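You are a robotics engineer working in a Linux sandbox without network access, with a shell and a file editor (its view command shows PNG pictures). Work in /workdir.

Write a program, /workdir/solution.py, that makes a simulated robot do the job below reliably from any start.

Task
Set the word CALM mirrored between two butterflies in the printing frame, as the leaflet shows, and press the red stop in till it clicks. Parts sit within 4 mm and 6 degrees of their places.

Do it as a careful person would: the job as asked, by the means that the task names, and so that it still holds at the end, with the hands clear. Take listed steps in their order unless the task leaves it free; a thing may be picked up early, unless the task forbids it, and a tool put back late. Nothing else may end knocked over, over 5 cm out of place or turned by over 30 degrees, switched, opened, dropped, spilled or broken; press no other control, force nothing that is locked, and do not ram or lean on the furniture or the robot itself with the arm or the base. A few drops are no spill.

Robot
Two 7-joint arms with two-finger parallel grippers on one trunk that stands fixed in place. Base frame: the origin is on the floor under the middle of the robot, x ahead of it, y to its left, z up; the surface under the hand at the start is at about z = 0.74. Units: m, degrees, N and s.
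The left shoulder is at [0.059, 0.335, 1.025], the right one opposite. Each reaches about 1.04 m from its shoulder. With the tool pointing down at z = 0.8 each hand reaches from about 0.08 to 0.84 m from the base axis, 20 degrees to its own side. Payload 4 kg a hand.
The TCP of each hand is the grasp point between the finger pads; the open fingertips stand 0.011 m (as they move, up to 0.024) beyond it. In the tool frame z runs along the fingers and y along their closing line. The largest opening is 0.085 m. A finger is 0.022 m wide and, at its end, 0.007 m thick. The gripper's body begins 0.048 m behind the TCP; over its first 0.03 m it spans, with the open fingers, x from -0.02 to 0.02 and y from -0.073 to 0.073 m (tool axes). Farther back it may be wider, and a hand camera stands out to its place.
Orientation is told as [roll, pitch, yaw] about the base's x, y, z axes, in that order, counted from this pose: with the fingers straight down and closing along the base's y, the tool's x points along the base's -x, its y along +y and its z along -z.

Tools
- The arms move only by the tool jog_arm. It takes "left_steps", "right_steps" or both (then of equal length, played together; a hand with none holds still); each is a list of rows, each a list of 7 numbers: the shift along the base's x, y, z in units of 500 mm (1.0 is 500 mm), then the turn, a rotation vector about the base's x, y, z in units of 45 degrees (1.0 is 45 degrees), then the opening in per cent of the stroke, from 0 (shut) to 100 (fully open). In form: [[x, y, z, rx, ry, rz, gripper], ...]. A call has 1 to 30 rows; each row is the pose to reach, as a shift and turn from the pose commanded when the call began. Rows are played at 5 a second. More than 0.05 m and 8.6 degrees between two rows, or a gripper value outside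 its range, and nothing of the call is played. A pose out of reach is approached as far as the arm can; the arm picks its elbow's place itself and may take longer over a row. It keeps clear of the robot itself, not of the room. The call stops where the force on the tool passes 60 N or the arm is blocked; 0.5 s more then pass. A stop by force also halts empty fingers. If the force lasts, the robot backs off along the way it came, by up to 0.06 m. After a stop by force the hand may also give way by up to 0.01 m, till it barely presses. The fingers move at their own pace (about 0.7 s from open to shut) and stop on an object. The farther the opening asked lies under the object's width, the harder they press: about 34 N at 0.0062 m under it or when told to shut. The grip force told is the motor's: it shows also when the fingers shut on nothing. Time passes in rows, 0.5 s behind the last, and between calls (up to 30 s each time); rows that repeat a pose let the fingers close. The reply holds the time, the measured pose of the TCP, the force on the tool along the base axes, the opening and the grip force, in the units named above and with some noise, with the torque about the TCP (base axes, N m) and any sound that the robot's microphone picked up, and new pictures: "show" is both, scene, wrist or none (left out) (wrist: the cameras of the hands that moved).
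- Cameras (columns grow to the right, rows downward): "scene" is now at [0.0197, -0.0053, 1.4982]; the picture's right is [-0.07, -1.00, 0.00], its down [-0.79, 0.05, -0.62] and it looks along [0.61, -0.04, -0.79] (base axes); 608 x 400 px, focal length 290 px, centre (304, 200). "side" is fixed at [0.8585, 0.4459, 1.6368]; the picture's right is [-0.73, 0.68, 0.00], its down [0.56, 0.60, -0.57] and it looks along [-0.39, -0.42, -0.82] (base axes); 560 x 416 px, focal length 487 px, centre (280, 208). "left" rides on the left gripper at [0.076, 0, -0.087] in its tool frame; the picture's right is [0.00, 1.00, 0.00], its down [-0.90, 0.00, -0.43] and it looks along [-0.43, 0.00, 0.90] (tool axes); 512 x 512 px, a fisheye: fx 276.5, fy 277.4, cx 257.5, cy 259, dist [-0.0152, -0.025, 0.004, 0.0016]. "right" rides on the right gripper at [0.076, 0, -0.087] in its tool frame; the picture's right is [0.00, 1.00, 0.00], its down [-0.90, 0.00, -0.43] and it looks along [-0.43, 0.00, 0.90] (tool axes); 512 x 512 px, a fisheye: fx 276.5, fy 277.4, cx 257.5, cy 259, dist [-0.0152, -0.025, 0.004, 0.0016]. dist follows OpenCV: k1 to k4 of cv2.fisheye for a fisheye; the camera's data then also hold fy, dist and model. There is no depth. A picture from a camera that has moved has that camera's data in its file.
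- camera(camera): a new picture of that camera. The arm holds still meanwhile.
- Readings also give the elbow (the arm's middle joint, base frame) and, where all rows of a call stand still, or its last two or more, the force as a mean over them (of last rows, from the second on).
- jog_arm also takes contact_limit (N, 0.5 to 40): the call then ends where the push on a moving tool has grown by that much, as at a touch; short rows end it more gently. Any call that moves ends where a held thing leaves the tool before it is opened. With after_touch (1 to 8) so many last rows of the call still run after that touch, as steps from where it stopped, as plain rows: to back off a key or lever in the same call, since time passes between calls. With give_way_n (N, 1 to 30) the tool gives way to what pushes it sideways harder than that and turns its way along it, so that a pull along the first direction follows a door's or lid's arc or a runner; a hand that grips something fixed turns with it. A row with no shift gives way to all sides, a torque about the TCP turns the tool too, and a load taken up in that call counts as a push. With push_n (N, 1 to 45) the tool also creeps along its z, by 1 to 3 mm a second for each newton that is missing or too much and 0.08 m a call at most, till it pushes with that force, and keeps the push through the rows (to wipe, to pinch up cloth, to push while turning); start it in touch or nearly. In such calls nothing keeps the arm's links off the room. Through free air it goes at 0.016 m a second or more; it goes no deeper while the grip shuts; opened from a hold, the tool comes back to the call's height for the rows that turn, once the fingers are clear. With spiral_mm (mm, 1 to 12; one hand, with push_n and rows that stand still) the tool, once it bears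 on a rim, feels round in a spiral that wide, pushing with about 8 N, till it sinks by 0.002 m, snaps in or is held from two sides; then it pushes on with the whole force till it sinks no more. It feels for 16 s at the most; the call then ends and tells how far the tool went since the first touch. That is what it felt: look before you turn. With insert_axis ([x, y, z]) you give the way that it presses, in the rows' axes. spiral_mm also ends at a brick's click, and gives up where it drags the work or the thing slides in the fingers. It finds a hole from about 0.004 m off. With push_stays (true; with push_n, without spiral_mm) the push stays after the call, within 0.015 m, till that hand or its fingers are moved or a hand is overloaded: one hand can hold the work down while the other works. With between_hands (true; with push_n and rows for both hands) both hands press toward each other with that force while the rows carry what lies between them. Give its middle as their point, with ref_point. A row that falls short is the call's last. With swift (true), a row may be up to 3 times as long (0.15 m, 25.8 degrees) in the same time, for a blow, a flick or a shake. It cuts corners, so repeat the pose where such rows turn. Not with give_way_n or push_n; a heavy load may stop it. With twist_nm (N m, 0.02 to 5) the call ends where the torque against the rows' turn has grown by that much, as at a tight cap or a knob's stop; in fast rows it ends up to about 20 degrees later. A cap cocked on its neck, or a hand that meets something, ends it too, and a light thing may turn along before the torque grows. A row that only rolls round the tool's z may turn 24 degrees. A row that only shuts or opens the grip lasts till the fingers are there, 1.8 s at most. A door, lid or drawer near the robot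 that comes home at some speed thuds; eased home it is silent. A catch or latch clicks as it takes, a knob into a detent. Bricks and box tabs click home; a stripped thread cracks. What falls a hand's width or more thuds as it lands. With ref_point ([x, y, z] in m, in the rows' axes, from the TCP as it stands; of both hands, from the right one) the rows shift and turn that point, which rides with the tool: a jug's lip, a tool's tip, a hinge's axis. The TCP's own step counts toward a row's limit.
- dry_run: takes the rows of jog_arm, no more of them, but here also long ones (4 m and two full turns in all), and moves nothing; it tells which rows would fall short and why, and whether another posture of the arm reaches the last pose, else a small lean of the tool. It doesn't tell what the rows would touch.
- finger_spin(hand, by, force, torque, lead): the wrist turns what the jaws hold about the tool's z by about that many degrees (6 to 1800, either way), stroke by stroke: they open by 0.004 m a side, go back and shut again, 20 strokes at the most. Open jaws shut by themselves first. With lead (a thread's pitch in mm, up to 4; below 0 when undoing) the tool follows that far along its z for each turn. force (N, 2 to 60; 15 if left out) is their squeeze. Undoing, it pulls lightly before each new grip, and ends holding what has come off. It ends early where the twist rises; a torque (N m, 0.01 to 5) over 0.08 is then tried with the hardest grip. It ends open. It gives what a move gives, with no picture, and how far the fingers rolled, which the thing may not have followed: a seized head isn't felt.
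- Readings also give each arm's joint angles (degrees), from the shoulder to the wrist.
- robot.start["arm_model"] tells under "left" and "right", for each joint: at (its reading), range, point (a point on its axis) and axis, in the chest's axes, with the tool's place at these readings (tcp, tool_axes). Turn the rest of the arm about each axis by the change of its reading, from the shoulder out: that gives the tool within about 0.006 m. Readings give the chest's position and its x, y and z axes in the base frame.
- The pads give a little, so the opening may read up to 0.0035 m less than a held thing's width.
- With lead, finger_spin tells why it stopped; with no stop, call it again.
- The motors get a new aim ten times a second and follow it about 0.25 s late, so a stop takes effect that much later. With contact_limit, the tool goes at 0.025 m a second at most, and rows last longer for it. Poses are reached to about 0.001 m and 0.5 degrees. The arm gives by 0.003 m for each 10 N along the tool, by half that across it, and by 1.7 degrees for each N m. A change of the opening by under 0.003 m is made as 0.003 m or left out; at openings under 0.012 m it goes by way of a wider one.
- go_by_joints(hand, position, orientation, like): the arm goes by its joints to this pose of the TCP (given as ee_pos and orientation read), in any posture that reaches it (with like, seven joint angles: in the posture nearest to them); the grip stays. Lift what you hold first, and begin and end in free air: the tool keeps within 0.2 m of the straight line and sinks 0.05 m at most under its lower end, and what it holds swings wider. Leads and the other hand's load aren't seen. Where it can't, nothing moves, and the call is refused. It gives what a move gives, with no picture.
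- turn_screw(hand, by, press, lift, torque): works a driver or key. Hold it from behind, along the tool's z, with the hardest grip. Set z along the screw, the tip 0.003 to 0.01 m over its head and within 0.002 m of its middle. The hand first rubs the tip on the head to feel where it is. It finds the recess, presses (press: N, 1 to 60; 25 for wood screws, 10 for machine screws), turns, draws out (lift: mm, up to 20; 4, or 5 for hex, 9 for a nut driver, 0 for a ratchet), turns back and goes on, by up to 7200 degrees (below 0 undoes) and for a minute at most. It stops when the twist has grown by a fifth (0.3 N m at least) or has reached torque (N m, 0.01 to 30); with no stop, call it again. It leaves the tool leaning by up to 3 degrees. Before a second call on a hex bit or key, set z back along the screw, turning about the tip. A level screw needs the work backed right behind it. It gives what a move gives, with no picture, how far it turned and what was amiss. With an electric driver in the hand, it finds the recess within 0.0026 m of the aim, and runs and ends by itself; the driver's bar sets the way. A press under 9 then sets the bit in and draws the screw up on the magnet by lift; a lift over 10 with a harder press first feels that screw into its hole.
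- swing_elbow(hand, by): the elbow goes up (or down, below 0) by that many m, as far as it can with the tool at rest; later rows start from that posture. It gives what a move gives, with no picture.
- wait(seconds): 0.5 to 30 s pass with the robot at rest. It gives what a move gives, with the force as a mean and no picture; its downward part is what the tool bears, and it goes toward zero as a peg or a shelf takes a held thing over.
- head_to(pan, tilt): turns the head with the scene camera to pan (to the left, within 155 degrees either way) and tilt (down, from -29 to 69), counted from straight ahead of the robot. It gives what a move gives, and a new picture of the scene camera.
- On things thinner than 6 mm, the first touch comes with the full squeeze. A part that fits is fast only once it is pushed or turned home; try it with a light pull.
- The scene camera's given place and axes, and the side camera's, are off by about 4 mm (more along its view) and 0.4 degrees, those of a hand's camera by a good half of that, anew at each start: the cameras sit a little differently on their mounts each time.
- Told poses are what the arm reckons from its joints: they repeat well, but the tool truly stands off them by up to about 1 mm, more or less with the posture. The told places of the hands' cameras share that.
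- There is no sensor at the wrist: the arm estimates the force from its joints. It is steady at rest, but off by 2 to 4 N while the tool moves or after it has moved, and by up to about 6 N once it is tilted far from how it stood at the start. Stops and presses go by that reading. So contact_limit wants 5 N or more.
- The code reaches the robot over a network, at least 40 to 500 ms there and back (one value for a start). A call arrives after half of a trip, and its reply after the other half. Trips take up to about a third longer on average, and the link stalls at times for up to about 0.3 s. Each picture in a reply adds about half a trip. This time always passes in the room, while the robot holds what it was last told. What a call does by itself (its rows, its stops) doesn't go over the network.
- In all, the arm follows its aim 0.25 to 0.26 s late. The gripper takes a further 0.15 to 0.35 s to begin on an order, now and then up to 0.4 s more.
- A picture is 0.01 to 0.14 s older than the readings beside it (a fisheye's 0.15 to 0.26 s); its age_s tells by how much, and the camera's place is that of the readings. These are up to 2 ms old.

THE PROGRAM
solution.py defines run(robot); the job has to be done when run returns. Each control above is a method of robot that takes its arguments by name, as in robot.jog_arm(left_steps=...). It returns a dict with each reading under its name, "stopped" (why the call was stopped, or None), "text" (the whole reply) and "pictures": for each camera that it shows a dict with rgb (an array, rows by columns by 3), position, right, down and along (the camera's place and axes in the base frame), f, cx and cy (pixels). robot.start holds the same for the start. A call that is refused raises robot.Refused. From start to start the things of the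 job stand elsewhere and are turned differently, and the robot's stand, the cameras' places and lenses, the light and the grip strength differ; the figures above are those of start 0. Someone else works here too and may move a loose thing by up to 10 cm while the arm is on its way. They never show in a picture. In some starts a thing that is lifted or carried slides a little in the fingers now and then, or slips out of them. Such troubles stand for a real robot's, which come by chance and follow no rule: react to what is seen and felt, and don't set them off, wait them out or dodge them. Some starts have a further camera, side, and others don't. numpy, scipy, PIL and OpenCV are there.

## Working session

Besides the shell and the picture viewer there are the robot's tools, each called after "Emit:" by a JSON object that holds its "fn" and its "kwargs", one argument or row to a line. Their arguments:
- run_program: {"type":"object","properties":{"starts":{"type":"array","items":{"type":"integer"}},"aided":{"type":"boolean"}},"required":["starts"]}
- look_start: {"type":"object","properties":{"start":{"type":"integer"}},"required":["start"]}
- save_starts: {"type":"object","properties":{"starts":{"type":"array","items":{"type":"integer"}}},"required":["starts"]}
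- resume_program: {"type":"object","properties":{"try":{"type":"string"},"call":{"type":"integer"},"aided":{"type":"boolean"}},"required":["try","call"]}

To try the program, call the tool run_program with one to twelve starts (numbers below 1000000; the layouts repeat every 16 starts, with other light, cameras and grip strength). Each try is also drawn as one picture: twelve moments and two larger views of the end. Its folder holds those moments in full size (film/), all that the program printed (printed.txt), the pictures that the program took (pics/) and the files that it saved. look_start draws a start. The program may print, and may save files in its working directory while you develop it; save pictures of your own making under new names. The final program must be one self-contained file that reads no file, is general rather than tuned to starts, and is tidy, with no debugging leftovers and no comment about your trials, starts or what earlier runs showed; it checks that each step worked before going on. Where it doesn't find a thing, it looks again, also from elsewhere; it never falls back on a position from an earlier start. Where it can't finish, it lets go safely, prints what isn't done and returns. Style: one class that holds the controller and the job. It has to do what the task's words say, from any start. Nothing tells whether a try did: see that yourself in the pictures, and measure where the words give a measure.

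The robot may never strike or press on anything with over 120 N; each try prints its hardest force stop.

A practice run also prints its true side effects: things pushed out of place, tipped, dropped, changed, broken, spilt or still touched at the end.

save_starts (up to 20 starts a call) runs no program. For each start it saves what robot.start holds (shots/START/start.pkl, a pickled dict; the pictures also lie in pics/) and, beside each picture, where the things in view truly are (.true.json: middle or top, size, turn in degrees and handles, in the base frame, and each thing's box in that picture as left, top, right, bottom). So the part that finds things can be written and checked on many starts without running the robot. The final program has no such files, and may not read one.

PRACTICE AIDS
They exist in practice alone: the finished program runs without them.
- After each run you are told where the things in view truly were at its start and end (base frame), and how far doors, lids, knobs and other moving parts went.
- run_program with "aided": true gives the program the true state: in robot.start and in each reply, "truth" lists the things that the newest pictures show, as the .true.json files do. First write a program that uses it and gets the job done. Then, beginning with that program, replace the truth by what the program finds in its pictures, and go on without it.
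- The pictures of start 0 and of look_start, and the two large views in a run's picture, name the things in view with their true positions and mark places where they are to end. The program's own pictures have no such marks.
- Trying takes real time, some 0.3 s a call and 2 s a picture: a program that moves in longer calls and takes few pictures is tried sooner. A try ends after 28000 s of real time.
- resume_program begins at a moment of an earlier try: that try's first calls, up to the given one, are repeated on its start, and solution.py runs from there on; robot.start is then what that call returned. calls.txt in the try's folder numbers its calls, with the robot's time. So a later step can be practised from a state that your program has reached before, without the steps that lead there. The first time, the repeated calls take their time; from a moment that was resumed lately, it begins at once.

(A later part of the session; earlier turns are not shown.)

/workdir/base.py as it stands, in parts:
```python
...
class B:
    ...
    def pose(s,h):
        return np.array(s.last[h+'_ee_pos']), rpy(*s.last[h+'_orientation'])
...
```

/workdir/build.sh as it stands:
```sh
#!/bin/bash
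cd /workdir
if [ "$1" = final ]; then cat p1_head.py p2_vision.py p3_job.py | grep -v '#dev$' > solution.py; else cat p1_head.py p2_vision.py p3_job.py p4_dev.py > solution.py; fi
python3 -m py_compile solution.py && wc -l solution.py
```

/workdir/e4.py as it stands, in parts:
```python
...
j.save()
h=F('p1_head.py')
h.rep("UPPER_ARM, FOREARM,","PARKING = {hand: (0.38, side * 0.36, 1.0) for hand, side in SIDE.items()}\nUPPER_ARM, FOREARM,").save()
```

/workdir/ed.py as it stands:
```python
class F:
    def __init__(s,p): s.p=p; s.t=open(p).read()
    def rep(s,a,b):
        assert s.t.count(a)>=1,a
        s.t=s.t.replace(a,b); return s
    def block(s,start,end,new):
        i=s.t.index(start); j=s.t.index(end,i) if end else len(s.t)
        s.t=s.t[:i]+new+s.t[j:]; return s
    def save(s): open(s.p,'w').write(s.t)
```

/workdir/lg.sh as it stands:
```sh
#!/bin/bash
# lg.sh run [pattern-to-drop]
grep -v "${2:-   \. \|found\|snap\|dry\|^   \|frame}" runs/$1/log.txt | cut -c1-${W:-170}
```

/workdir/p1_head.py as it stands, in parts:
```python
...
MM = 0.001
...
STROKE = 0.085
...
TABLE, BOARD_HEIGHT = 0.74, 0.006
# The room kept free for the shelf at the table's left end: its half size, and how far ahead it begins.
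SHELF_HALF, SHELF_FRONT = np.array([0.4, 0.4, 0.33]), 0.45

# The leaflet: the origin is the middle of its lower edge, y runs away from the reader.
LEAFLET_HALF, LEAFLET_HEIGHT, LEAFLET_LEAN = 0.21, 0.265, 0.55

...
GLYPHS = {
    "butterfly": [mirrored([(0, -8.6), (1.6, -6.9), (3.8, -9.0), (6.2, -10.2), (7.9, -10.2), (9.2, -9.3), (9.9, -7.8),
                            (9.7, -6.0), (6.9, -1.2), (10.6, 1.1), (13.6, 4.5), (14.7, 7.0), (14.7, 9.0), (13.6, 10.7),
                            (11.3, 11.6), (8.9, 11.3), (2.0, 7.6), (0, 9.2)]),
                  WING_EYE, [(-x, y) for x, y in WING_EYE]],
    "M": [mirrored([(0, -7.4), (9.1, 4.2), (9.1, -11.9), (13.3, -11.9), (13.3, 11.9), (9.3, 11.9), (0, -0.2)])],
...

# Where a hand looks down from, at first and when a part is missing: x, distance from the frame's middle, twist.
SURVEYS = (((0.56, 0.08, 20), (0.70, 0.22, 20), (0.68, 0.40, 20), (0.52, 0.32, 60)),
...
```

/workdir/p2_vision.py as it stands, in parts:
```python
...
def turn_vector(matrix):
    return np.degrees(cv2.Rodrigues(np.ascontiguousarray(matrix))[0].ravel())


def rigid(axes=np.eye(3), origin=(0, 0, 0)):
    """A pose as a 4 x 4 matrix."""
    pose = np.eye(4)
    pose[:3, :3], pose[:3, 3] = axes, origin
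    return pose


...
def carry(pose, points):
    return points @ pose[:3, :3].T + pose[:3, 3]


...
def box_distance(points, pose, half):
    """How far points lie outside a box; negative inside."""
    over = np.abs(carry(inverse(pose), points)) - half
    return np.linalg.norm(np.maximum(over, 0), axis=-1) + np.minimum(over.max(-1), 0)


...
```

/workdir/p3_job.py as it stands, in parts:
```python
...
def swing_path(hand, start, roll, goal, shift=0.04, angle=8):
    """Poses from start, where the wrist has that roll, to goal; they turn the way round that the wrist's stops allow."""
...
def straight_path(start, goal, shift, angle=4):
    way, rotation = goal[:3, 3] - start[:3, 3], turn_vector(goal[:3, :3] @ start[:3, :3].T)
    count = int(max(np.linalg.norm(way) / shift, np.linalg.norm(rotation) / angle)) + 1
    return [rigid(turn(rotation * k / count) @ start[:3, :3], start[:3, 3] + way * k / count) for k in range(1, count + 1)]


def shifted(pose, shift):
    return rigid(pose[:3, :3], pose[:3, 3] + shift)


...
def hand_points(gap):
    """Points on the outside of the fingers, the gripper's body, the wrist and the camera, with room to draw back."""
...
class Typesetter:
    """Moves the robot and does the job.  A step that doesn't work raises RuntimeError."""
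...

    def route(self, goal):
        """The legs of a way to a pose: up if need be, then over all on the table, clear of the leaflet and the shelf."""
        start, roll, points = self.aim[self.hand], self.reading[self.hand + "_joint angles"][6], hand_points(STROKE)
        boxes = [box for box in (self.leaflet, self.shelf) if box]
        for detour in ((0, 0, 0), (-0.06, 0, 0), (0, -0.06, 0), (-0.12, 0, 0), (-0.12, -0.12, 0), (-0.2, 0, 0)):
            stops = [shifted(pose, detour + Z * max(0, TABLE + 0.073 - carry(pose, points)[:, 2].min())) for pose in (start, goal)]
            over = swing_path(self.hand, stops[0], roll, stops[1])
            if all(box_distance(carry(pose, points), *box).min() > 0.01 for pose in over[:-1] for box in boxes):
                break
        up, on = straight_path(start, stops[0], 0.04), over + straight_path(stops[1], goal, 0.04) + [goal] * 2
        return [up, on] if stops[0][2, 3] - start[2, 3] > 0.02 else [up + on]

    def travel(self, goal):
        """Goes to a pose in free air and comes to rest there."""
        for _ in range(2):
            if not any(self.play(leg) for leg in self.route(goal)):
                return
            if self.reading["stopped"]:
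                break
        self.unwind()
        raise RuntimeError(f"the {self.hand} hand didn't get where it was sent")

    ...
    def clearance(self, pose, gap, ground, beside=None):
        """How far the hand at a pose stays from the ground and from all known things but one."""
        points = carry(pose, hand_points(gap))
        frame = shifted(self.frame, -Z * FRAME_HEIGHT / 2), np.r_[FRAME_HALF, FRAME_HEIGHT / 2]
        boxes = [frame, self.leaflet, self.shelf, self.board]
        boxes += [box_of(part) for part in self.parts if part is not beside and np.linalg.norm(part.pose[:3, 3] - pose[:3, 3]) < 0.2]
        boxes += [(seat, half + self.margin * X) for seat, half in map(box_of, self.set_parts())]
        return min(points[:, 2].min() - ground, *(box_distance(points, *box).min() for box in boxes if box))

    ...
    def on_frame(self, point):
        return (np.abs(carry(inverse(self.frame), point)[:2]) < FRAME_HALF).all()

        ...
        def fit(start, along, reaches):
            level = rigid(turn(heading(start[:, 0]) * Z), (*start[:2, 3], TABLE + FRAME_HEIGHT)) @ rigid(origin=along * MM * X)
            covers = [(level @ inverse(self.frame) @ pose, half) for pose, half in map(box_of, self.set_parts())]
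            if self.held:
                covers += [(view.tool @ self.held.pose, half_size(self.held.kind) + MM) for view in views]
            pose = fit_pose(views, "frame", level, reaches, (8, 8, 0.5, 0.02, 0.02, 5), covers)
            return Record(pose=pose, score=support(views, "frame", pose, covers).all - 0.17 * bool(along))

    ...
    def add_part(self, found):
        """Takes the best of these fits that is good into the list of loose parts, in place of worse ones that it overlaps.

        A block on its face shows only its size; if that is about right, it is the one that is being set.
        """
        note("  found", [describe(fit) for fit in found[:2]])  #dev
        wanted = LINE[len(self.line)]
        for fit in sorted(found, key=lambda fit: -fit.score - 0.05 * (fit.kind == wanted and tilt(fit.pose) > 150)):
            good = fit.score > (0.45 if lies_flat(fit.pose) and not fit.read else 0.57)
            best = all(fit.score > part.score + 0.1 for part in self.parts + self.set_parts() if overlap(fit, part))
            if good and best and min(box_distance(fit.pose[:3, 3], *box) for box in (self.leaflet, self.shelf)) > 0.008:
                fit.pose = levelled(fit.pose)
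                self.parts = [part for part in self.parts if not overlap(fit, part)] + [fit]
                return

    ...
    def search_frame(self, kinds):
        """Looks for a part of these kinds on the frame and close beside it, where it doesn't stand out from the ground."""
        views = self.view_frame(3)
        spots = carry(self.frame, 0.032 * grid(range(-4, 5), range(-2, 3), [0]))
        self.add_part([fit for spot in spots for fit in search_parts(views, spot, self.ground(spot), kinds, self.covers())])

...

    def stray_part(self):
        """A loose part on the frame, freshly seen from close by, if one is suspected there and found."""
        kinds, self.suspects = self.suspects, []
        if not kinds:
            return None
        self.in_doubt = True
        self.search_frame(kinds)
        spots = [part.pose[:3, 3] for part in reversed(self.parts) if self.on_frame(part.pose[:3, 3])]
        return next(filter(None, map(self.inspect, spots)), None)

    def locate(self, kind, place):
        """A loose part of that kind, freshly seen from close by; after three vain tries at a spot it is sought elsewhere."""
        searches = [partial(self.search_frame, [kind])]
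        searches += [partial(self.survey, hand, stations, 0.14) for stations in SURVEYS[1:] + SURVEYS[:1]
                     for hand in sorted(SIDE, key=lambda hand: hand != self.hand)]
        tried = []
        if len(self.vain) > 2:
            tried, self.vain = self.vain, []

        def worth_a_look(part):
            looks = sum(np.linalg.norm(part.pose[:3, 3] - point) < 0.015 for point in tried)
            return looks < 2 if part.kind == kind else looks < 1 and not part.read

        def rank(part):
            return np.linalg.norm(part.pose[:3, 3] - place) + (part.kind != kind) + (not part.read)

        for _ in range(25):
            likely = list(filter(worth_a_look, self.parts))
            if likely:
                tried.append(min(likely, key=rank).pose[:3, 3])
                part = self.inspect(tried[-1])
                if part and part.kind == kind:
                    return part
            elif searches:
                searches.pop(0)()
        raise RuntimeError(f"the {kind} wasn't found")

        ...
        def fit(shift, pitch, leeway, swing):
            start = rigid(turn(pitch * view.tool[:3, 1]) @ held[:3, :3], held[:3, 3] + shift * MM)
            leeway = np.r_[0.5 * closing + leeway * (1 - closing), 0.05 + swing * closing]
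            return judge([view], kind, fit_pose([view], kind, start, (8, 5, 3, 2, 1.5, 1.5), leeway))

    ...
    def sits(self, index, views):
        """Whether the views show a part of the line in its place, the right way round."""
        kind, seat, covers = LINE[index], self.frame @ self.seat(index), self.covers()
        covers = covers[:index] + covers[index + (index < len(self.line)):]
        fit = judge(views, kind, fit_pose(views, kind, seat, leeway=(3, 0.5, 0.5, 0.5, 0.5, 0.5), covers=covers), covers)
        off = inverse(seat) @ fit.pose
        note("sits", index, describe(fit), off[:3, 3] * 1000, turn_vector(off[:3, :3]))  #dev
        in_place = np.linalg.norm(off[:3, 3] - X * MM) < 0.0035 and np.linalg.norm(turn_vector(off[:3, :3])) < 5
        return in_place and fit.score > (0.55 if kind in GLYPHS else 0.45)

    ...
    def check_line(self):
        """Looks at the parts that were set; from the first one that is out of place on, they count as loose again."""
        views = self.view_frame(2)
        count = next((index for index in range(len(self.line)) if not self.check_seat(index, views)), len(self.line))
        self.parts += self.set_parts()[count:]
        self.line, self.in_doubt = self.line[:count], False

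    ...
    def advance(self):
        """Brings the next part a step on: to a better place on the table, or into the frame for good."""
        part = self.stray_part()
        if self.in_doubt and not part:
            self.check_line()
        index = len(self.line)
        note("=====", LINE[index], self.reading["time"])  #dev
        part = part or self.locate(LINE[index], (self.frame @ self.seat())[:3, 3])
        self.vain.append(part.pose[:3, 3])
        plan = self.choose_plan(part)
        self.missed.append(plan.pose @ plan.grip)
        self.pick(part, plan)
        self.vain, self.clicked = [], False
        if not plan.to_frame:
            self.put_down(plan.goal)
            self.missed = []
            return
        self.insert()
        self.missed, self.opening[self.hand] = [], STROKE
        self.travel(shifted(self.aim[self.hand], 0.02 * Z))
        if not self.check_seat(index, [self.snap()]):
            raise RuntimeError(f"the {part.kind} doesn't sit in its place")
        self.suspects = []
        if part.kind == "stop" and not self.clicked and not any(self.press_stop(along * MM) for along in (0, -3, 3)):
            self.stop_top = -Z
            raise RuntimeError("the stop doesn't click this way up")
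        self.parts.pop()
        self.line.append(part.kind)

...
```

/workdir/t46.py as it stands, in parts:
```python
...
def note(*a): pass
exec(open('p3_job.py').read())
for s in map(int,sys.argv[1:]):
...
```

```bash
cd /workdir && cat > e3.py <<'E'
from ed import F
h=F('p1_head.py')
h.rep('''SHELF_HALF, SHELF_FRONT = np.array([0.4, 0.4, 0.33]), 0.45
''','''SHELF_HALF, SHELF_FRONT = np.array([0.4, 0.4, 0.33]), 0.45
# The room kept free for the counter at the table's near right corner: its half size, and its far, left, upper corner.
COUNTER_HALF, COUNTER_CORNER = np.array([0.4, 0.4, 0.4]), np.array([0.31, -0.38, 0.93])
''')
h.save()
f=F('p3_job.py')
f.block('''    def route(self, goal):''','''    def travel(self, goal):''','''    def obstacles(self):
        """The boxes of the things that stand higher than the table."""
        return [box for box in (self.leaflet, self.shelf, (rigid(origin=COUNTER_CORNER - COUNTER_HALF), COUNTER_HALF)) if box]

    def route(self, goal):
        """The legs of a way to a pose: up if need be, then over all on the table and clear of the obstacles."""
        start, roll, points, ways = self.aim[self.hand], self.reading[self.hand + "_joint angles"][6], hand_points(STROKE), []
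        for detour in DETOURS:
            stops = [shifted(pose, detour + Z * max(0, TABLE + 0.073 - carry(pose, points)[:, 2].min())) for pose in (start, goal)]
            over = swing_path(self.hand, stops[0], roll, stops[1])
            swept = np.vstack([carry(pose, points) for pose in over[:-1] or stops])
            ways.append((min(box_distance(swept, *box).min() for box in self.obstacles()), stops, over))
            if ways[-1][0] > 0.01:
                break
        _, stops, over = max(ways, key=lambda way: way[0])
        up, on = straight_path(start, stops[0], 0.04), over + straight_path(stops[1], goal, 0.04) + [goal] * 2
        return [up, on] if stops[0][2, 3] - start[2, 3] > 0.02 else [up + on]

''')
f.rep("boxes = [frame, self.leaflet, self.shelf, self.board]","boxes = [frame, self.board] + self.obstacles()")
f.rep("min(box_distance(fit.pose[:3, 3], *box) for box in (self.leaflet, self.shelf)) > 0.008","all(box_distance(fit.pose[:3, 3], *box) > 0.008 for box in self.obstacles())")
f.save()
h=F('p1_head.py')
h.rep('''# Where a hand looks down from''','''# The shifts by which a way through the air can be moved off an obstacle.
DETOURS = ((0, 0, 0), (-0.06, 0, 0), (0, -0.06, 0), (-0.12, 0, 0), (-0.12, -0.12, 0), (-0.2, 0, 0), (0.06, 0, 0.06), (0, 0, 0.13))
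# Where a hand looks down from''')
h.save()
E
python3 e3.py; sed -n 1,60p t46.py
```

```text
from dv import *
import sys
def note(*a): pass
exec(open('p3_job.py').read())
for s in map(int,sys.argv[1:]):
    S=pickle.load(open(f'shots/{s}/start.pkl','rb'))
    job=Typesetter(Record(start=S,head_to=lambda **k:S)); job.find_scene()
    T=truth(s); fr=[t for t in T if t['name']=='printing frame'][0]
    job.frame=rigid(turn(fr['yaw']*Z),(*fr['centre'][:2],0.76)); job.line=list(LINE[:6]); job.stop_top=-Z
    out=[]
    for dx in (-0.001,0.002):
        part=Record(kind='stop',pose=job.frame@rigid(origin=X*dx)@job.seat(),read=True); job.parts=[part]
        for m in (0.003,0.0015,0):
            job.margin=m
            plans=job.plans_to_set(part,job.poses_of(part)) or job.plans_to_stage(part,job.poses_of(part))
            if plans: break
        out.append((m,len(plans),plans and (round(plans[0].cost,1),plans[0].opening,plans[0].grip[:3,2],plans[0].grip[:3,3]*1000)))
    print(s,*out,flush=True)
```

```bash
cd /workdir && cat > e4.py <<'E'
from ed import F
f=F('p3_job.py')
f.block('''    def stray_part(self):''','''    def locate(self''','''    def stray_part(self):
        """The loose part on the frame that is nearest to the red mark, freshly seen from close by, if there is any."""
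        kinds, self.suspects = self.suspects, []
        if kinds:
            self.in_doubt = True
            self.search_frame(kinds)
        spots = [part.pose[:3, 3] for part in self.parts if self.on_frame(part.pose[:3, 3]) and (part.read or kinds)]
        return next(filter(None, map(self.inspect, sorted(spots, key=lambda spot: -spot @ self.frame[:3, 0]))), None)

''')
f.rep('''            self.check_line()
        index = len(self.line)
''','''            self.check_line()
            part = self.stray_part()
        index = len(self.line)
''')
f.save()
E
python3 e4.py; grep -c "no hand can" runs/0[23]*/log.txt | grep -v ":0"; cat > inj3.py <<'E'


_seat = Typesetter.seat
_advance = Typesetter.advance
_DONE = []
def _case(self):
    return [1, 2, 3, 1][int(round(abs(self.robot.start["left_ee_pos"][0]) * 1e4)) % 4]
def _bad_advance(self):
    if not _DONE and len(self.line) == 6:
        _DONE.append(1)
        Typesetter.seat = _seat
        print("injected", _case(self))
    _advance(self)
def _bad_seat(self, index=None):
    k = len(self.line) if index is None else index
    return _seat(self, index) @ rigid(origin=X * 0.007 * (k >= _case(self)))
Typesetter.seat = _bad_seat
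Typesetter.advance = _bad_advance
E
./build.sh && cat inj3.py >> solution.py
```

```text
runs/025_start102/log.txt:8
runs/030_start191/log.txt:11
runs/031_start191/log.txt:4
runs/032_start197/log.txt:1
runs/035_start3/log.txt:1
runs/036_start229/log.txt:3
runs/036_start239/log.txt:3
1584 solution.py
```

Emit:
{"fn": "run_program", "kwargs": {
  "starts": [0,2,5]
}}

```text
start 0: the program ran to its end; ended at 1353 s after 659 calls; force stops 0; side effects: none; picture: runs/037_start0/film.png
truly, at the start (base frame, m): printing frame middle [0.607, -0.094, 0.75], turned 155.0 degrees; butterfly ornament middle [0.694, 0.245, 0.757], turned -172.0 degrees; letter m block middle [0.507, 0.182, 0.758], turned 4.0 degrees; letter l block middle [0.556, -0.239, 0.758], turned -32.0 degrees; letter a block middle [0.551, 0.386, 0.757], turned 3.0 degrees; letter c block middle [0.485, -0.283, 0.758], turned -1.0 degrees; butterfly ornament middle [0.602, -0.432, 0.758], turned -114.0 degrees; end stop middle [0.531, -0.431, 0.754], turned 57.0 degrees; sorts board middle [0.589, -0.339, 0.743], turned -93.0 degrees; type board middle [0.581, 0.267, 0.743], turned -96.0 degrees; letter e block middle [0.633, 0.281, 0.758], turned -101.0 degrees; letter p block middle [0.642, -0.368, 0.758], turned -89.0 degrees; wood type leaflet middle [0.876, -0.065, 0.873], turned -87.0 degrees
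truly, at the end (base frame, m): printing frame middle [0.608, -0.094, 0.75], turned 155.0 degrees; butterfly ornament middle [0.555, -0.069, 0.762], turned 155.0 degrees; letter m block middle [0.648, -0.113, 0.762], turned 155.0 degrees; letter l block middle [0.625, -0.102, 0.762], turned 155.0 degrees; letter a block middle [0.604, -0.092, 0.762], turned 155.0 degrees; letter c block middle [0.581, -0.081, 0.762], turned 155.0 degrees; butterfly ornament middle [0.678, -0.127, 0.762], turned 155.0 degrees; end stop middle [0.53, -0.057, 0.762], turned -25.0 degrees; sorts board middle [0.589, -0.339, 0.743], turned -93.0 degrees; type board middle [0.581, 0.267, 0.743], turned -96.0 degrees; letter p block middle [0.642, -0.368, 0.758], turned -89.0 degrees; letter e block middle [0.633, 0.281, 0.758], turned -101.0 degrees
Trying again: the fingers didn't close on the butterfly.
Trying again: the L slipped out of the fingers.
injected 2
Trying again: the stop slipped out of the fingers.
Trying again: the stop doesn't click this way up.
Trying again: the stop slipped out of the fingers.
Trying again: the stop doesn't click this way up.
The line is set and the stop has clicked.
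time [1353.0, 659] cpu 79

start 2: the program ran to its end; ended at 1116 s after 588 calls; force stops 0; side effects: none; picture: runs/037_start2/film.png
truly, at the start (base frame, m): printing frame middle [0.602, -0.124, 0.75], turned -10.0 degrees; butterfly ornament middle [0.602, 0.159, 0.758], turned -146.0 degrees; letter m block middle [0.635, 0.253, 0.758], turned -118.0 degrees; letter l block middle [0.478, -0.446, 0.758], turned 100.0 degrees; letter a block middle [0.495, 0.138, 0.758], turned -99.0 degrees; letter c block middle [0.501, -0.329, 0.758], turned 46.0 degrees; butterfly ornament middle [0.712, -0.365, 0.752], turned 87.0 degrees; end stop middle [0.548, -0.489, 0.754], turned -69.0 degrees; letter e block middle [0.628, 0.199, 0.758], turned -121.0 degrees; type board middle [0.574, 0.203, 0.743], turned -116.0 degrees; sorts board middle [0.569, -0.428, 0.743], turned -94.0 degrees; letter p block middle [0.622, -0.457, 0.758], turned -90.0 degrees
truly, at the end (base frame, m): printing frame middle [0.601, -0.124, 0.75], turned -10.0 degrees; butterfly ornament middle [0.525, -0.111, 0.762], turned -10.0 degrees; letter m block middle [0.557, -0.116, 0.762], turned -10.0 degrees; letter l block middle [0.582, -0.12, 0.762], turned -10.0 degrees; letter a block middle [0.605, -0.125, 0.762], turned -10.0 degrees; letter c block middle [0.631, -0.129, 0.762], turned -10.0 degrees; butterfly ornament middle [0.659, -0.134, 0.762], turned -10.0 degrees; end stop middle [0.686, -0.138, 0.762], turned -10.0 degrees; sorts board middle [0.569, -0.428, 0.743], turned -94.0 degrees; letter p block middle [0.622, -0.457, 0.758], turned -90.0 degrees; type board middle [0.574, 0.203, 0.743], turned -116.0 degrees; letter e block middle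 [0.628, 0.199, 0.758], turned -121.0 degrees
injected 3
Trying again: the stop met something over the slot.
Trying again: the stop doesn't click this way up.
The line is set and the stop has clicked.
time [1115.6, 588] cpu 59

start 5: the program ran to its end; ended at 634 s after 369 calls; force stops 0; side effects: none; picture: runs/037_start5/film.png
truly, at the start (base frame, m): printing frame middle [0.705, -0.173, 0.75], turned 27.0 degrees; butterfly ornament middle [0.605, 0.123, 0.758], turned -84.0 degrees; letter m block middle [0.699, 0.18, 0.758], turned 156.0 degrees; letter l block middle [0.767, -0.526, 0.758], turned 139.0 degrees; letter a block middle [0.593, 0.202, 0.758], turned -130.0 degrees; letter c block middle [0.675, -0.481, 0.758], turned 8.0 degrees; butterfly ornament middle [0.627, -0.437, 0.758], turned -166.0 degrees; end stop middle [0.653, -0.58, 0.754], turned -55.0 degrees; type board middle [0.667, 0.111, 0.743], turned -97.0 degrees; letter e block middle [0.72, 0.125, 0.758], turned -102.0 degrees; sorts board middle [0.687, -0.458, 0.743], turned -71.0 degrees
truly, at the end (base frame, m): printing frame middle [0.705, -0.174, 0.75], turned 27.0 degrees; butterfly ornament middle [0.758, -0.147, 0.762], turned 26.0 degrees; letter m block middle [0.665, -0.193, 0.762], turned 27.0 degrees; letter l block middle [0.687, -0.182, 0.762], turned 27.0 degrees; letter a block middle [0.708, -0.171, 0.762], turned 27.0 degrees; letter c block middle [0.731, -0.16, 0.762], turned 26.0 degrees; butterfly ornament middle [0.636, -0.209, 0.762], turned 26.0 degrees; end stop middle [0.781, -0.135, 0.762], turned -153.0 degrees; sorts board middle [0.687, -0.458, 0.743], turned -71.0 degrees
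injected 1
The line is set and the stop has clicked.
time [633.9, 369] cpu 38
```

```bash
cd /workdir && for s in 5 0; do echo "#### $s"; W=150 ./lg.sh 037_start$s "   \. \|snap\|^   \|dry\|found\|frame\|held\|gripped\|last look\|joints\|OFF\|above\|entry\|fingers" | sed -n '/===== butterfly/,$p' | tail -n +12 | cut -c1-170 | head -120; done
```

```text
#### 5
[77 141s] ===== M 140.600
[82 148s] inspected M 0.84* [401.22 -22.73 750.21] yaw 90.2 tilt 0 None
[85 154s] plan right True 0.300 0.048 grip [-0. -1. -0.] [ 0.  0. -1.] [ 0.    0.   25.52] [ 0.67 -0.19  0.76] [-0. -0.  1.]
[102 179s] lowered [3.12 0.22 2.35]
[103 181s] slid [-1.57 -0.25  2.85]
[105 184s] seated [-1.26 -0.07  0.15]
[109 188s] sits 1 M 0.86* [ 670.44 -189.72  759.84] yaw 26.3 tilt 0 [-1.17  0.19  0.05] [ 0.04  0.24 -0.  ]
[109 188s] ===== L 188.200
[114 198s] inspected L 0.96* [ 767.35 -524.77  755.54] yaw 138.9 tilt 0 (array([-0.01,  0.02, -0.02]), array([0.06, 0.04, 0.01]), np.float64(18.434963
[115 198s] plan right False 0.869 0.048 grip [0. 1. 0.] [-0.26  0.   -0.97] [ 5.05  0.   18.85] [ 0.4  -0.02  0.75] [0. 0. 1.]
[129 229s] put down [ 0.42 -0.15  1.39]
[131 232s] ===== L 231.600
[136 239s] inspected L 0.88* [400.67 -22.82 749.71] yaw -0.7 tilt 0 None
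[137 239s] plan right True 0.039 0.048 grip [-0. -1. -0.] [ 0.  0. -1.] [ 3.    0.   25.52] [ 0.69 -0.18  0.76] [0. 0. 1.]
[154 266s] lowered [ 3.45 -0.13  2.25]
[155 268s] slid [-1.96 -0.47  2.05]
[157 270s] seated [-1.69 -0.42  0.35]
[161 275s] sits 2 L 0.88* [ 692.96 -178.43  759.83] yaw 26.4 tilt 0 [-1.91 -0.13  0.02] [0.06 0.14 0.09]
[161 275s] ===== A 274.800
[168 289s] inspected A 0.92* [592.78 201.9  756.13] yaw -130.3 tilt 0 (array([ 0.01, -0.  , -0.02]), array([0.04, 0.06, 0.01]), np.float64(2.385926246
[169 289s] plan left False 1.175 0.045 grip [1. 0. 0.] [ 0. -0. -1.] [ 0.    0.   17.76] [ 0.4  -0.02  0.75] [0. 0. 1.]
[182 312s] put down [0.63 0.09 0.29]
[184 315s] ===== A 315.400
[189 324s] inspected A 0.89* [400.33 -22.55 750.41] yaw 119.9 tilt 0 None
[192 330s] plan right True 0.550 0.048 grip [-0. -1. -0.] [ 0.17  0.   -0.98] [-3.    0.   25.16] [ 0.72 -0.17  0.76] [0. 0. 1.]
[209 356s] lowered [3.35 0.35 2.77]
[210 358s] slid [-2.46  0.1   2.47]
[212 360s] seated [-1.21  0.37  0.17]
[216 365s] sits 3 A 0.88* [ 714.63 -167.09  760.22] yaw 26.3 tilt 0 [-0.86  0.36  0.08] [ 0.06 -0.09 -0.02]
[216 365s] ===== C 364.700
[221 374s] inspected C 0.91* [ 675.11 -480.02  755.8 ] yaw 7.4 tilt 0 (array([-0.  , -0.  , -0.02]), array([0.06, 0.06, 0.01]), np.float64(78.69004821
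[222 374s] plan right True 0.250 0.048 grip [-0. -1. -0.] [ 0.17  0.   -0.98] [-1.5   0.   25.16] [ 0.74 -0.16  0.76] [ 0. -0.  1.]
[239 400s] lowered [3.73 0.02 2.6 ]
[240 402s] slid [-1.95 -0.13  1.9 ]
[242 404s] seated [-1.01 -0.04  0.2 ]
[246 409s] sits 4 C 0.86* [ 737.2  -156.67  760.3 ] yaw 26.3 tilt 0 [-1.43 -0.24  0.16] [ 0.14 -0.08  0.03]
[246 409s] ===== butterfly 408.700
[253 424s] inspected butterfly 0.89* [605.36 123.51 756.47] yaw -84.0 tilt 0 (array([ 0.  , -0.  , -0.02]), array([0.06, 0.05, 0.01]), np.float64(78.6
[254 424s] plan left False 1.478 0.052 grip [1. 0. 0.] [ 0. -0. -1.] [ 0.    0.   17.12] [ 0.4  -0.02  0.75] [0. 0. 1.]
[268 453s] put down [ 0.13  0.16 -0.03]
[270 456s] ===== butterfly 455.700
[275 463s] inspected butterfly 0.87* [399.36 -22.38 750.29] yaw 90.1 tilt 0 (array([ 0.01,  0.02, -0.01]), array([0.03, 0.02, 0.01]), np.float64(41.63
[278 469s] plan right True 0.853 0.048 grip [-0. -1. -0.] [ 0.17  0.   -0.98] [-4.08  0.   25.16] [ 0.76 -0.14  0.76] [ 0. -0.  1.]
[295 495s] lowered [ 3.5  -0.42  2.81]
[296 497s] slid [-2.45 -0.26  2.81]
[298 499s] seated [-0.66 -0.03  0.41]
[302 504s] sits 5 butterfly 0.88* [ 763.47 -143.18  759.67] yaw 26.3 tilt 0 [-0.82 -0.31 -0.04] [ 0.12 -0.01  0.03]
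[302 504s] ===== stop 503.500
[306 512s] inspected stop 0.82* [ 653.48 -578.43  753.18] yaw -12.9 tilt 90 (array([ 0.  ,  0.03, -0.01]), array([0.05, 0.03, 0.01]), np.float64(17.10
[309 512s] plan right False 3.663 0.048 grip [0. 1. 0.] [ 0.71  0.   -0.71] [-19.46   0.    19.46] [ 0.4  -0.02  0.75] [0. 0. 1.]
[323 540s] put down [ 0.28 -0.15 -0.04]
[325 543s] ===== stop 542.700
[331 557s] inspected stop 0.79* [400.5  -22.54 750.38] yaw 148.6 tilt 0 None
[332 557s] plan right True 1.000 0.048 grip [-0. -1. -0.] [ 0.34  0.   -0.94] [ 1.02  0.   24.36] [ 0.78 -0.13  0.76] [0. 0. 1.]
[350 588s] lowered [0.63 0.18 0.65]
[352 591s] seated [0.86 0.07 0.45]
[356 596s] sits 6 stop 0.60* [ 780.58 -134.41  761.68] yaw 26.3 tilt 0 [ 1.58 -0.11  0.27] [ 0.04 -0.12  0.08]
[360 609s] press 10 [-0.17  0.87 -0.58] False
[361 611s] press 16 [-0.57  0.97 -1.58] True
[367 626s] sits 0 butterfly 0.83* [ 634.37 -207.45  759.33] yaw 26.2 tilt 0 [-0.56 -0.28  0.05] [ 0.05 -0.11 -0.1 ]
[367 626s] sits 1 M 0.80* [ 663.56 -192.37  759.41] yaw 26.3 tilt 0 [-0.21  0.31  0.13] [-0.07 -0.12  0.02]
[367 626s] sits 2 L 0.79* [ 686.76 -181.12  759.27] yaw 26.2 tilt 0 [ 0.08  0.11 -0.02] [-0.01 -0.12 -0.1 ]
[367 626s] sits 3 A 0.80* [ 707.63 -170.51  759.28] yaw 26.3 tilt 0 [-0.01  0.37 -0.  ] [-0.12  0.07 -0.  ]
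[367 626s] sits 4 C 0.81* [ 731.03 -159.52  759.04] yaw 26.3 tilt 0 [ 0.34 -0.14 -0.24] [-0.13 -0.08 -0.02]
[367 626s] sits 5 butterfly 0.84* [ 757.31 -146.59  759.15] yaw 26.4 tilt 0 [ 0.62 -0.19 -0.13] [ 0.02 -0.25  0.05]
[367 626s] sits 6 stop 0.70* [ 781.3 -134.6  760.5] yaw 26.3 tilt 0 [ 2.44 -0.07 -0.28] [-0.02 -0.14  0.02]
#### 0
[76 151s] ===== M 150.800
[83 168s] inspected M 0.92* [506.84 182.15 756.28] yaw 4.5 tilt 0 (array([ 0.01,  0.02, -0.02]), array([0.04, 0.05, 0.01]), np.float64(83.990989685058
[84 168s] plan left True 0.788 0.048 grip [0. 1. 0.] [-0.17  0.   -0.98] [ 4.08  0.   25.16] [ 0.65 -0.11  0.76] [-0.  0.  1.]
[102 203s] lowered [2.85 0.24 2.48]
[103 204s] slid [-0.87 -0.06  2.28]
[105 208s] seated [-1.01 -0.28  0.88]
[109 213s] sits 1 M 0.82* [ 647.5  -113.21  760.61] yaw 155.0 tilt 0 [-0.03  0.01  0.21] [-0.05 -0.17  0.1 ]
[109 213s] ===== L 213.300
[116 230s] inspected L 0.88* [ 556.7  -240.1   755.94] yaw -31.3 tilt 0 (array([-0.  , -0.02, -0.02]), array([0.04, 0.06, 0.01]), np.float64(85.763603
[117 230s] plan right True 0.000 0.048 grip [0. 1. 0.] [ 0.  0. -1.] [ 3.    0.   25.52] [ 0.62 -0.1   0.76] [-0. -0.  1.]
[140 284s] sits 0 butterfly 0.84* [ 678.97 -127.76  759.63] yaw 154.8 tilt 0 [-1.18 -0.22  0.02] [ 0.03  0.17 -0.02]
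[140 284s] sits 1 M 0.85* [ 649.08 -114.12  759.67] yaw 155.0 tilt 0 [-0.82  0.14  0.07] [-0.05  0.31  0.19]
[140 284s] ===== L 283.700
[144 293s] inspected L 0.92* [ 601.82 -159.2   750.03] yaw -150.8 tilt 0 (array([ 0.02,  0.02, -0.01]), array([0.04, 0.05, 0.01]), np.float64(23.49858
[145 293s] plan right True 3.478 0.035 grip [0. 1. 0.] [-0.34  0.   -0.94] [11.75  0.   25.86] [ 0.62 -0.1   0.76] [-0.  0.  1.]
[162 325s] lowered [ 2.96 -0.13  2.88]
[163 327s] slid [-1.68  0.12  2.38]
[165 330s] seated [-0.97  0.01 -1.12]
[169 335s] sits 2 L 0.88* [ 619.1  -100.37  760.52] yaw 155.0 tilt 0 [-0.04  0.13 -0.02] [-0.03  0.02  0.02]
[169 335s] ===== A 334.800
[176 354s] inspected A 0.81* [550.2  385.22 755.27] yaw 3.5 tilt 22 (array([-0.01, -0.02, -0.02]), array([0.03, 0.06, 0.01]), np.float64(71.5650329589
[177 354s] plan left True 0.590 0.048 grip [-0. -1. -0.] [-0.17  0.   -0.98] [ 4.08  0.   25.16] [ 0.6  -0.09  0.76] [0. 0. 1.]
[196 392s] lowered [3.07 0.08 2.53]
[197 394s] slid [-2.39 -0.05  2.93]
[199 397s] seated [-1.23 -0.26 -0.76]
[203 402s] sits 3 A 0.86* [597.74 -89.27 760.16] yaw 155.1 tilt 0 [-0.57 -0.03  0.19] [0.04 0.06 0.08]
[203 402s] ===== C 402.000
[209 415s] inspected C 0.91* [ 484.99 -283.03  756.41] yaw -1.2 tilt 0 (array([ 0.03, -0.  , -0.02]), array([0.06, 0.03, 0.01]), np.float64(86.8201675
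[210 415s] plan right True 0.000 0.048 grip [-0. -1. -0.] [ 0.  0. -1.] [ 1.    0.   25.52] [ 0.57 -0.08  0.76] [0. 0. 1.]
[228 449s] lowered [ 2.77 -0.26  1.98]
[229 451s] slid [-1.88 -0.24  2.78]
[231 454s] seated [-0.99 -0.3   0.28]
[235 459s] sits 4 C 0.87* [575.22 -78.68 760.01] yaw 154.9 tilt 0 [-0.88 -0.36  0.09] [ 0.03  0.07 -0.01]
[235 459s] ===== butterfly 459.000
[241 472s] inspected butterfly 0.84* [693.73 245.27 755.45] yaw -172.5 tilt 18 (array([-0.02,  0.01, -0.02]), array([0.05, 0.04, 0.01]), np.float64(60
[242 472s] plan left True 1.035 0.048 grip [0. 1. 0.] [-0.17  0.   -0.98] [ 4.08  0.   25.16] [ 0.55 -0.07  0.76] [0. 0. 1.]
[259 504s] lowered [3.33 0.04 2.43]
[260 506s] slid [-1.65 -0.41  2.43]
[262 509s] seated [-0.92 -0.07 -0.97]
[266 514s] sits 5 butterfly 0.88* [549.41 -66.54 759.94] yaw 154.9 tilt 0 [-1.8  -0.05 -0.04] [-0.04  0.02  0.02]
[266 514s] ===== stop 514.300
[273 531s] inspected stop 0.83* [ 531.36 -431.59  753.28] yaw -95.7 tilt 90 (array([ 0.  ,  0.02, -0.01]), array([0.04, 0.06, 0.01]), np.float64(87.13
[274 531s] plan right False 2.264 0.048 grip [-0. -1. -0.] [ 0.71  0.   -0.71] [-19.46   0.    19.46] [0.4  0.01 0.75] [0. 0. 1.]
[288 563s] put down [ 0.34 -0.84 -3.81]
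[290 566s] ===== stop 566.500
[295 578s] inspected stop 0.89* [400.73   4.71 750.43] yaw 120.8 tilt 0 None
[296 578s] plan right True 0.000 0.048 grip [0. 1. 0.] [ 0.  0. -1.] [ 5.    0.   24.02] [ 0.53 -0.06  0.76] [0. 0. 1.]
[307 599s] HEARD thud
[321 638s] inspected None (array([ 0.  , -0.  , -0.03]), array([0.04, 0.05, 0.01]), np.float64(65.224853515625))
[325 648s] sits 0 butterfly 0.84* [ 678.58 -127.52  759.57] yaw 154.9 tilt 0 [-1.13 -0.2   0.05] [0.03 0.04 0.05]
[325 648s] sits 1 M 0.84* [ 648.75 -113.93  759.74] yaw 155.0 tilt 0 [-0.85  0.17  0.23] [-0.06  0.5   0.14]
[325 648s] sits 2 L 0.88* [ 621.5  -101.22  759.72] yaw 154.9 tilt 0 [3.72 0.25 0.2 ] [-0.06 -0.02  0.07]
[325 648s] sits 3 A 0.82* [600.36 -90.87 759.84] yaw 155.0 tilt 0 [ 3.75 -0.14  0.32] [-0.04  0.02  0.11]
[325 648s] sits 4 C 0.81* [577.27 -79.85 759.8 ] yaw 155.0 tilt 0 [ 3.84 -0.3   0.28] [ 0.08 -0.04  0.12]
[325 648s] sits 5 butterfly 0.46 [552.9  -68.74 759.78] yaw 154.9 tilt 0 [ 1.62 -0.01  0.26] [ 0.01 -0.08  0.  ]
[327 654s] sits 5 butterfly 0.43 [554.17 -68.73 759.84] yaw 154.8 tilt 0 [ 0.51 -0.12 -0.03] [0.   0.16 0.04]
[329 658s] sits 5 butterfly 0.87* [550.09 -67.2  759.92] yaw 154.9 tilt 0 [5.09 0.23 0.07] [ 0.02 -0.1   0.02]
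[331 663s] sits 5 butterfly 0.40 [554.32 -69.03 760.16] yaw 155.0 tilt 0 [ 1.01 -0.06 -0.01] [ 0.02 -0.01  0.07]
[334 669s] sits 5 butterfly 0.41 [555.57 -69.9  760.17] yaw 155.0 tilt 0 [-1.04 -0.02  0.06] [ 0.06 -0.04  0.14]
[336 674s] sits 5 butterfly 0.48 [553.46 -68.77 760.36] yaw 154.9 tilt 0 [1.45 0.07 0.05] [ 0.02 -0.02  0.03]
[341 685s] inspected butterfly 0.88* [550.04 -67.16 760.34] yaw 155.0 tilt 0 (array([-0.  ,  0.  , -0.02]), array([0.04, 0.05, 0.01]), np.float64(63.4
[341 685s] ===== butterfly 684.900
[342 685s] plan right True 0.000 0.048 grip [0. 1. 0.] [ 0.  0. -1.] [ 0.    0.   25.52] [ 0.55 -0.07  0.76] [-0. -0.  1.]
[359 716s] lowered [ 2.86 -0.27  2.67]
[360 718s] slid [-0.4  -0.19  2.46]
[362 720s] seated [-0.32 -0.24 -0.34]
[366 726s] sits 5 butterfly 0.86* [555.   -69.59 760.  ] yaw 154.9 tilt 0 [ 0.13 -0.3  -0.11] [0.03 0.11 0.03]
[371 739s] sits 0 butterfly 0.84* [ 678.9  -127.56  759.46] yaw 154.9 tilt 0 [-1.13 -0.21  0.12] [0.08 0.1  0.05]
[371 739s] sits 1 M 0.80* [ 649.19 -114.01  759.43] yaw 154.9 tilt 0 [-0.98  0.16  0.09] [0.   0.41 0.06]
[371 739s] sits 2 L 0.81* [ 625.64 -103.03  759.4 ] yaw 154.9 tilt 0 [-0.49  0.23  0.07] [-0.08 -0.05  0.05]
[371 739s] sits 3 A 0.82* [604.61 -92.72 759.5 ] yaw 154.9 tilt 0 [-0.57 -0.16  0.17] [-0.04  0.08  0.07]
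[371 739s] sits 4 C 0.80* [581.26 -81.64 759.53] yaw 155.0 tilt 0 [-0.24 -0.26  0.19] [-0.01 -0.07  0.14]
[371 739s] sits 5 butterfly 0.86* [554.84 -69.38 759.44] yaw 154.9 tilt 0 [-0.1  -0.14  0.1 ] [0.07 0.08 0.02]
[371 739s] ===== stop 738.700
[375 749s] inspected stop 0.74* [469.49 -58.21 747.53] yaw -93.3 tilt 90 (array([ 0.05, -0.01, -0.01]), array([0.03, 0.01, 0.01]), np.float64(66.03749
[376 749s] plan right False 2.523 0.048 grip [-0. -1. -0.] [ 0.71  0.   -0.71] [-22.29   0.    16.63] [0.4  0.01 0.75] [0. 0. 1.]
[389 780s] put down [-0.16  0.31 -0.22]
[391 784s] ===== stop 783.500
[396 794s] inspected stop 0.79* [399.96   6.31 750.8 ] yaw 119.6 tilt 0 None
[397 794s] plan right True 0.000 0.048 grip [0. 1. 0.] [ 0.  0. -1.] [ 5.    0.   24.02] [ 0.53 -0.06  0.76] [-0.  0.  1.]
[415 828s] lowered [-0.17  0.12  1.62]
[417 832s] seated [ 1.89 -0.02 -0.68]
[421 837s] sits 6 stop 0.79* [530.22 -58.62 761.89] yaw 154.9 tilt 0 [2.16 0.27 0.17] [-0.04 -0.05  0.02]
[425 850s] press 10 [ 0.11  0.07 -0.3 ] False
[426 852s] press 16 [ 0.01  0.07 -0.3 ] False
[427 854s] press 21 [ 0.01  0.07 -0.4 ] False
[428 856s] press 26 [ 0.01  0.07 -0.4 ] False
[433 868s] press 10 [-0.61 -0.15 -0.9 ] False
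[434 870s] press 16 [-0.61 -0.15 -0.9 ] False
[435 872s] press 21 [-0.61 -0.15 -1.  ] False
[436 874s] press 26 [-0.71 -0.15 -1.  ] False
[441 886s] press 10 [ 0.43  0.3  -0.6 ] False
[442 888s] press 16 [ 0.33  0.3  -0.7 ] False
[443 890s] press 21 [ 0.33  0.3  -0.7 ] False
[444 892s] press 26 [ 0.23  0.3  -0.7 ] False
[445 895s] TROUBLE the stop doesn't click this way up
[451 908s] inspected stop 0.80* [530.   -57.9  761.54] yaw 155.0 tilt 0 (array([ 0.01, -0.01, -0.02]), array([0.04, 0.04, 0.01]), np.float64(65.224845
[451 908s] ===== stop 908.500
[452 908s] plan right False 22.128 0.038 grip [0. 1. 0.] [0. 0. 1.] [  7.     0.   -23.52] [0.4  0.01 0.75] [ 0.  0. -1.]
[469 947s] sits 0 butterfly 0.85* [ 678.61 -127.53  759.65] yaw 154.9 tilt 0 [-1.12 -0.25  0.11] [0.03 0.1  0.01]
[469 947s] sits 1 M 0.78* [ 648.84 -113.99  759.7 ] yaw 155.0 tilt 0 [-0.91  0.15  0.15] [-0.05  0.46  0.12]
[469 947s] sits 2 L 0.81* [ 625.38 -103.    759.64] yaw 154.8 tilt 0 [-0.51  0.18  0.09] [-0.09 -0.06 -0.04]
[469 947s] sits 3 A 0.82* [604.27 -92.65 759.77] yaw 154.9 tilt 0 [-0.5  -0.21  0.23] [-0.05  0.05  0.05]
[469 947s] sits 4 C 0.80* [581.02 -81.63 759.77] yaw 155.0 tilt 0 [-0.27 -0.3   0.22] [ 0.05 -0.05  0.11]
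[469 947s] sits 5 butterfly 0.86* [554.61 -69.33 759.66] yaw 154.9 tilt 0 [-0.13 -0.2   0.12] [0.02 0.08 0.08]
[469 947s] ===== stop 947.200
[473 958s] inspected None None
[477 970s] inspected stop 0.76* [374.92 -40.56 747.6 ] yaw 39.5 tilt 90 None
[478 970s] plan right False 2.619 0.048 grip [-0. -1. -0.] [ 0.87  0.   -0.5 ] [-23.83   0.    13.76] [0.4  0.01 0.75] [0. 0. 1.]
[492 1001s] put down [-0.04  0.02  0.1 ]
[494 1004s] ===== stop 1003.700
[499 1014s] inspected stop 0.82* [399.46   6.07 750.87] yaw 151.1 tilt 0 None
[500 1014s] plan right True 0.000 0.048 grip [0. 1. 0.] [ 0.  0. -1.] [ 5.    0.   24.02] [ 0.53 -0.06  0.76] [-0.  0.  1.]
[518 1046s] lowered [0.53 0.12 2.16]
[520 1049s] seated [ 1.42  0.09 -0.94]
[524 1055s] sits 6 stop 0.82* [530.52 -58.73 761.99] yaw 154.9 tilt 0 [1.51 0.25 0.11] [-0.03 -0.02 -0.03]
[528 1068s] press 10 [ 0.11 -0.18 -0.86] False
[529 1070s] press 16 [ 0.01 -0.08 -0.96] False
[530 1072s] press 21 [ 0.01 -0.08 -0.96] False
[531 1074s] press 26 [-0.09 -0.08 -0.96] False
```

```bash
cd /workdir && cat > t57.py <<'E'
import re,glob,numpy as np
np.set_printoptions(precision=2,suppress=True,linewidth=200)
R=[]
for f in sorted(glob.glob('runs/03[0246]*/log.txt')+glob.glob('runs/02[58]*/log.txt')):
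    if '239' in f or '213' in f: continue
    for l in open(f):
        m=re.search(r'sits (\d) (\w+) (\S+?)\*? \[.*?\] yaw \S+ tilt \d+ \[(.*?)\]',l)
        if m and float(m[3])>0.55: R.append((int(m[1]),*map(float,m[4].split()),f[5:17]))
for k in range(7):
    A=np.array([r[1:4] for r in R if r[0]==k]); print(k,len(A),'x',np.percentile(A[:,0],[0,1,5,50,95,99,100]),'|yz| max',np.abs(A[:,1:]).max(0))
print([r for r in R if r[0]<6 and r[1]>1.5])
E
python3 t57.py
```

```text
0 160 x [-1.72 -1.61 -1.44 -0.45  0.19  0.43  1.27] |yz| max [0.79 0.75]
1 157 x [-1.41 -1.36 -1.16 -0.33  0.17  0.46  0.66] |yz| max [0.68 0.96]
2 157 x [-1.01 -0.94 -0.7  -0.02  0.57  1.11  1.38] |yz| max [0.72 0.66]
3 157 x [-1.01 -0.94 -0.71 -0.08  0.48  0.66  1.21] |yz| max [0.86 0.81]
4 156 x [-0.85 -0.63 -0.51 -0.17  0.33  0.6   0.63] |yz| max [0.69 0.6 ]
5 153 x [-0.46 -0.41 -0.31  0.07  0.53  0.83  0.96] |yz| max [0.8  0.65]
6 153 x [0.3  0.41 0.94 2.26 2.7  2.83 3.21] |yz| max [0.52 0.52]
[]
```

```bash
cd /workdir && python3 - <<'E'
from ed import F
f=F('p3_job.py')
f.rep('''        in_place = np.linalg.norm(off[:3, 3] - X * MM) < 0.0035 and np.linalg.norm(turn_vector(off[:3, :3])) < 5
''','''        # The blocks must lie close up, or they leave no room for the stop; that takes up the slack at the red mark.
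        along = -0.7 if kind in GLYPHS else 2
        in_place = np.linalg.norm(off[:3, 3] / MM - along * X) < 3.1 and np.linalg.norm(turn_vector(off[:3, :3])) < 5
''')
f.save()
E
./build.sh
```

```text
1586 solution.py
```

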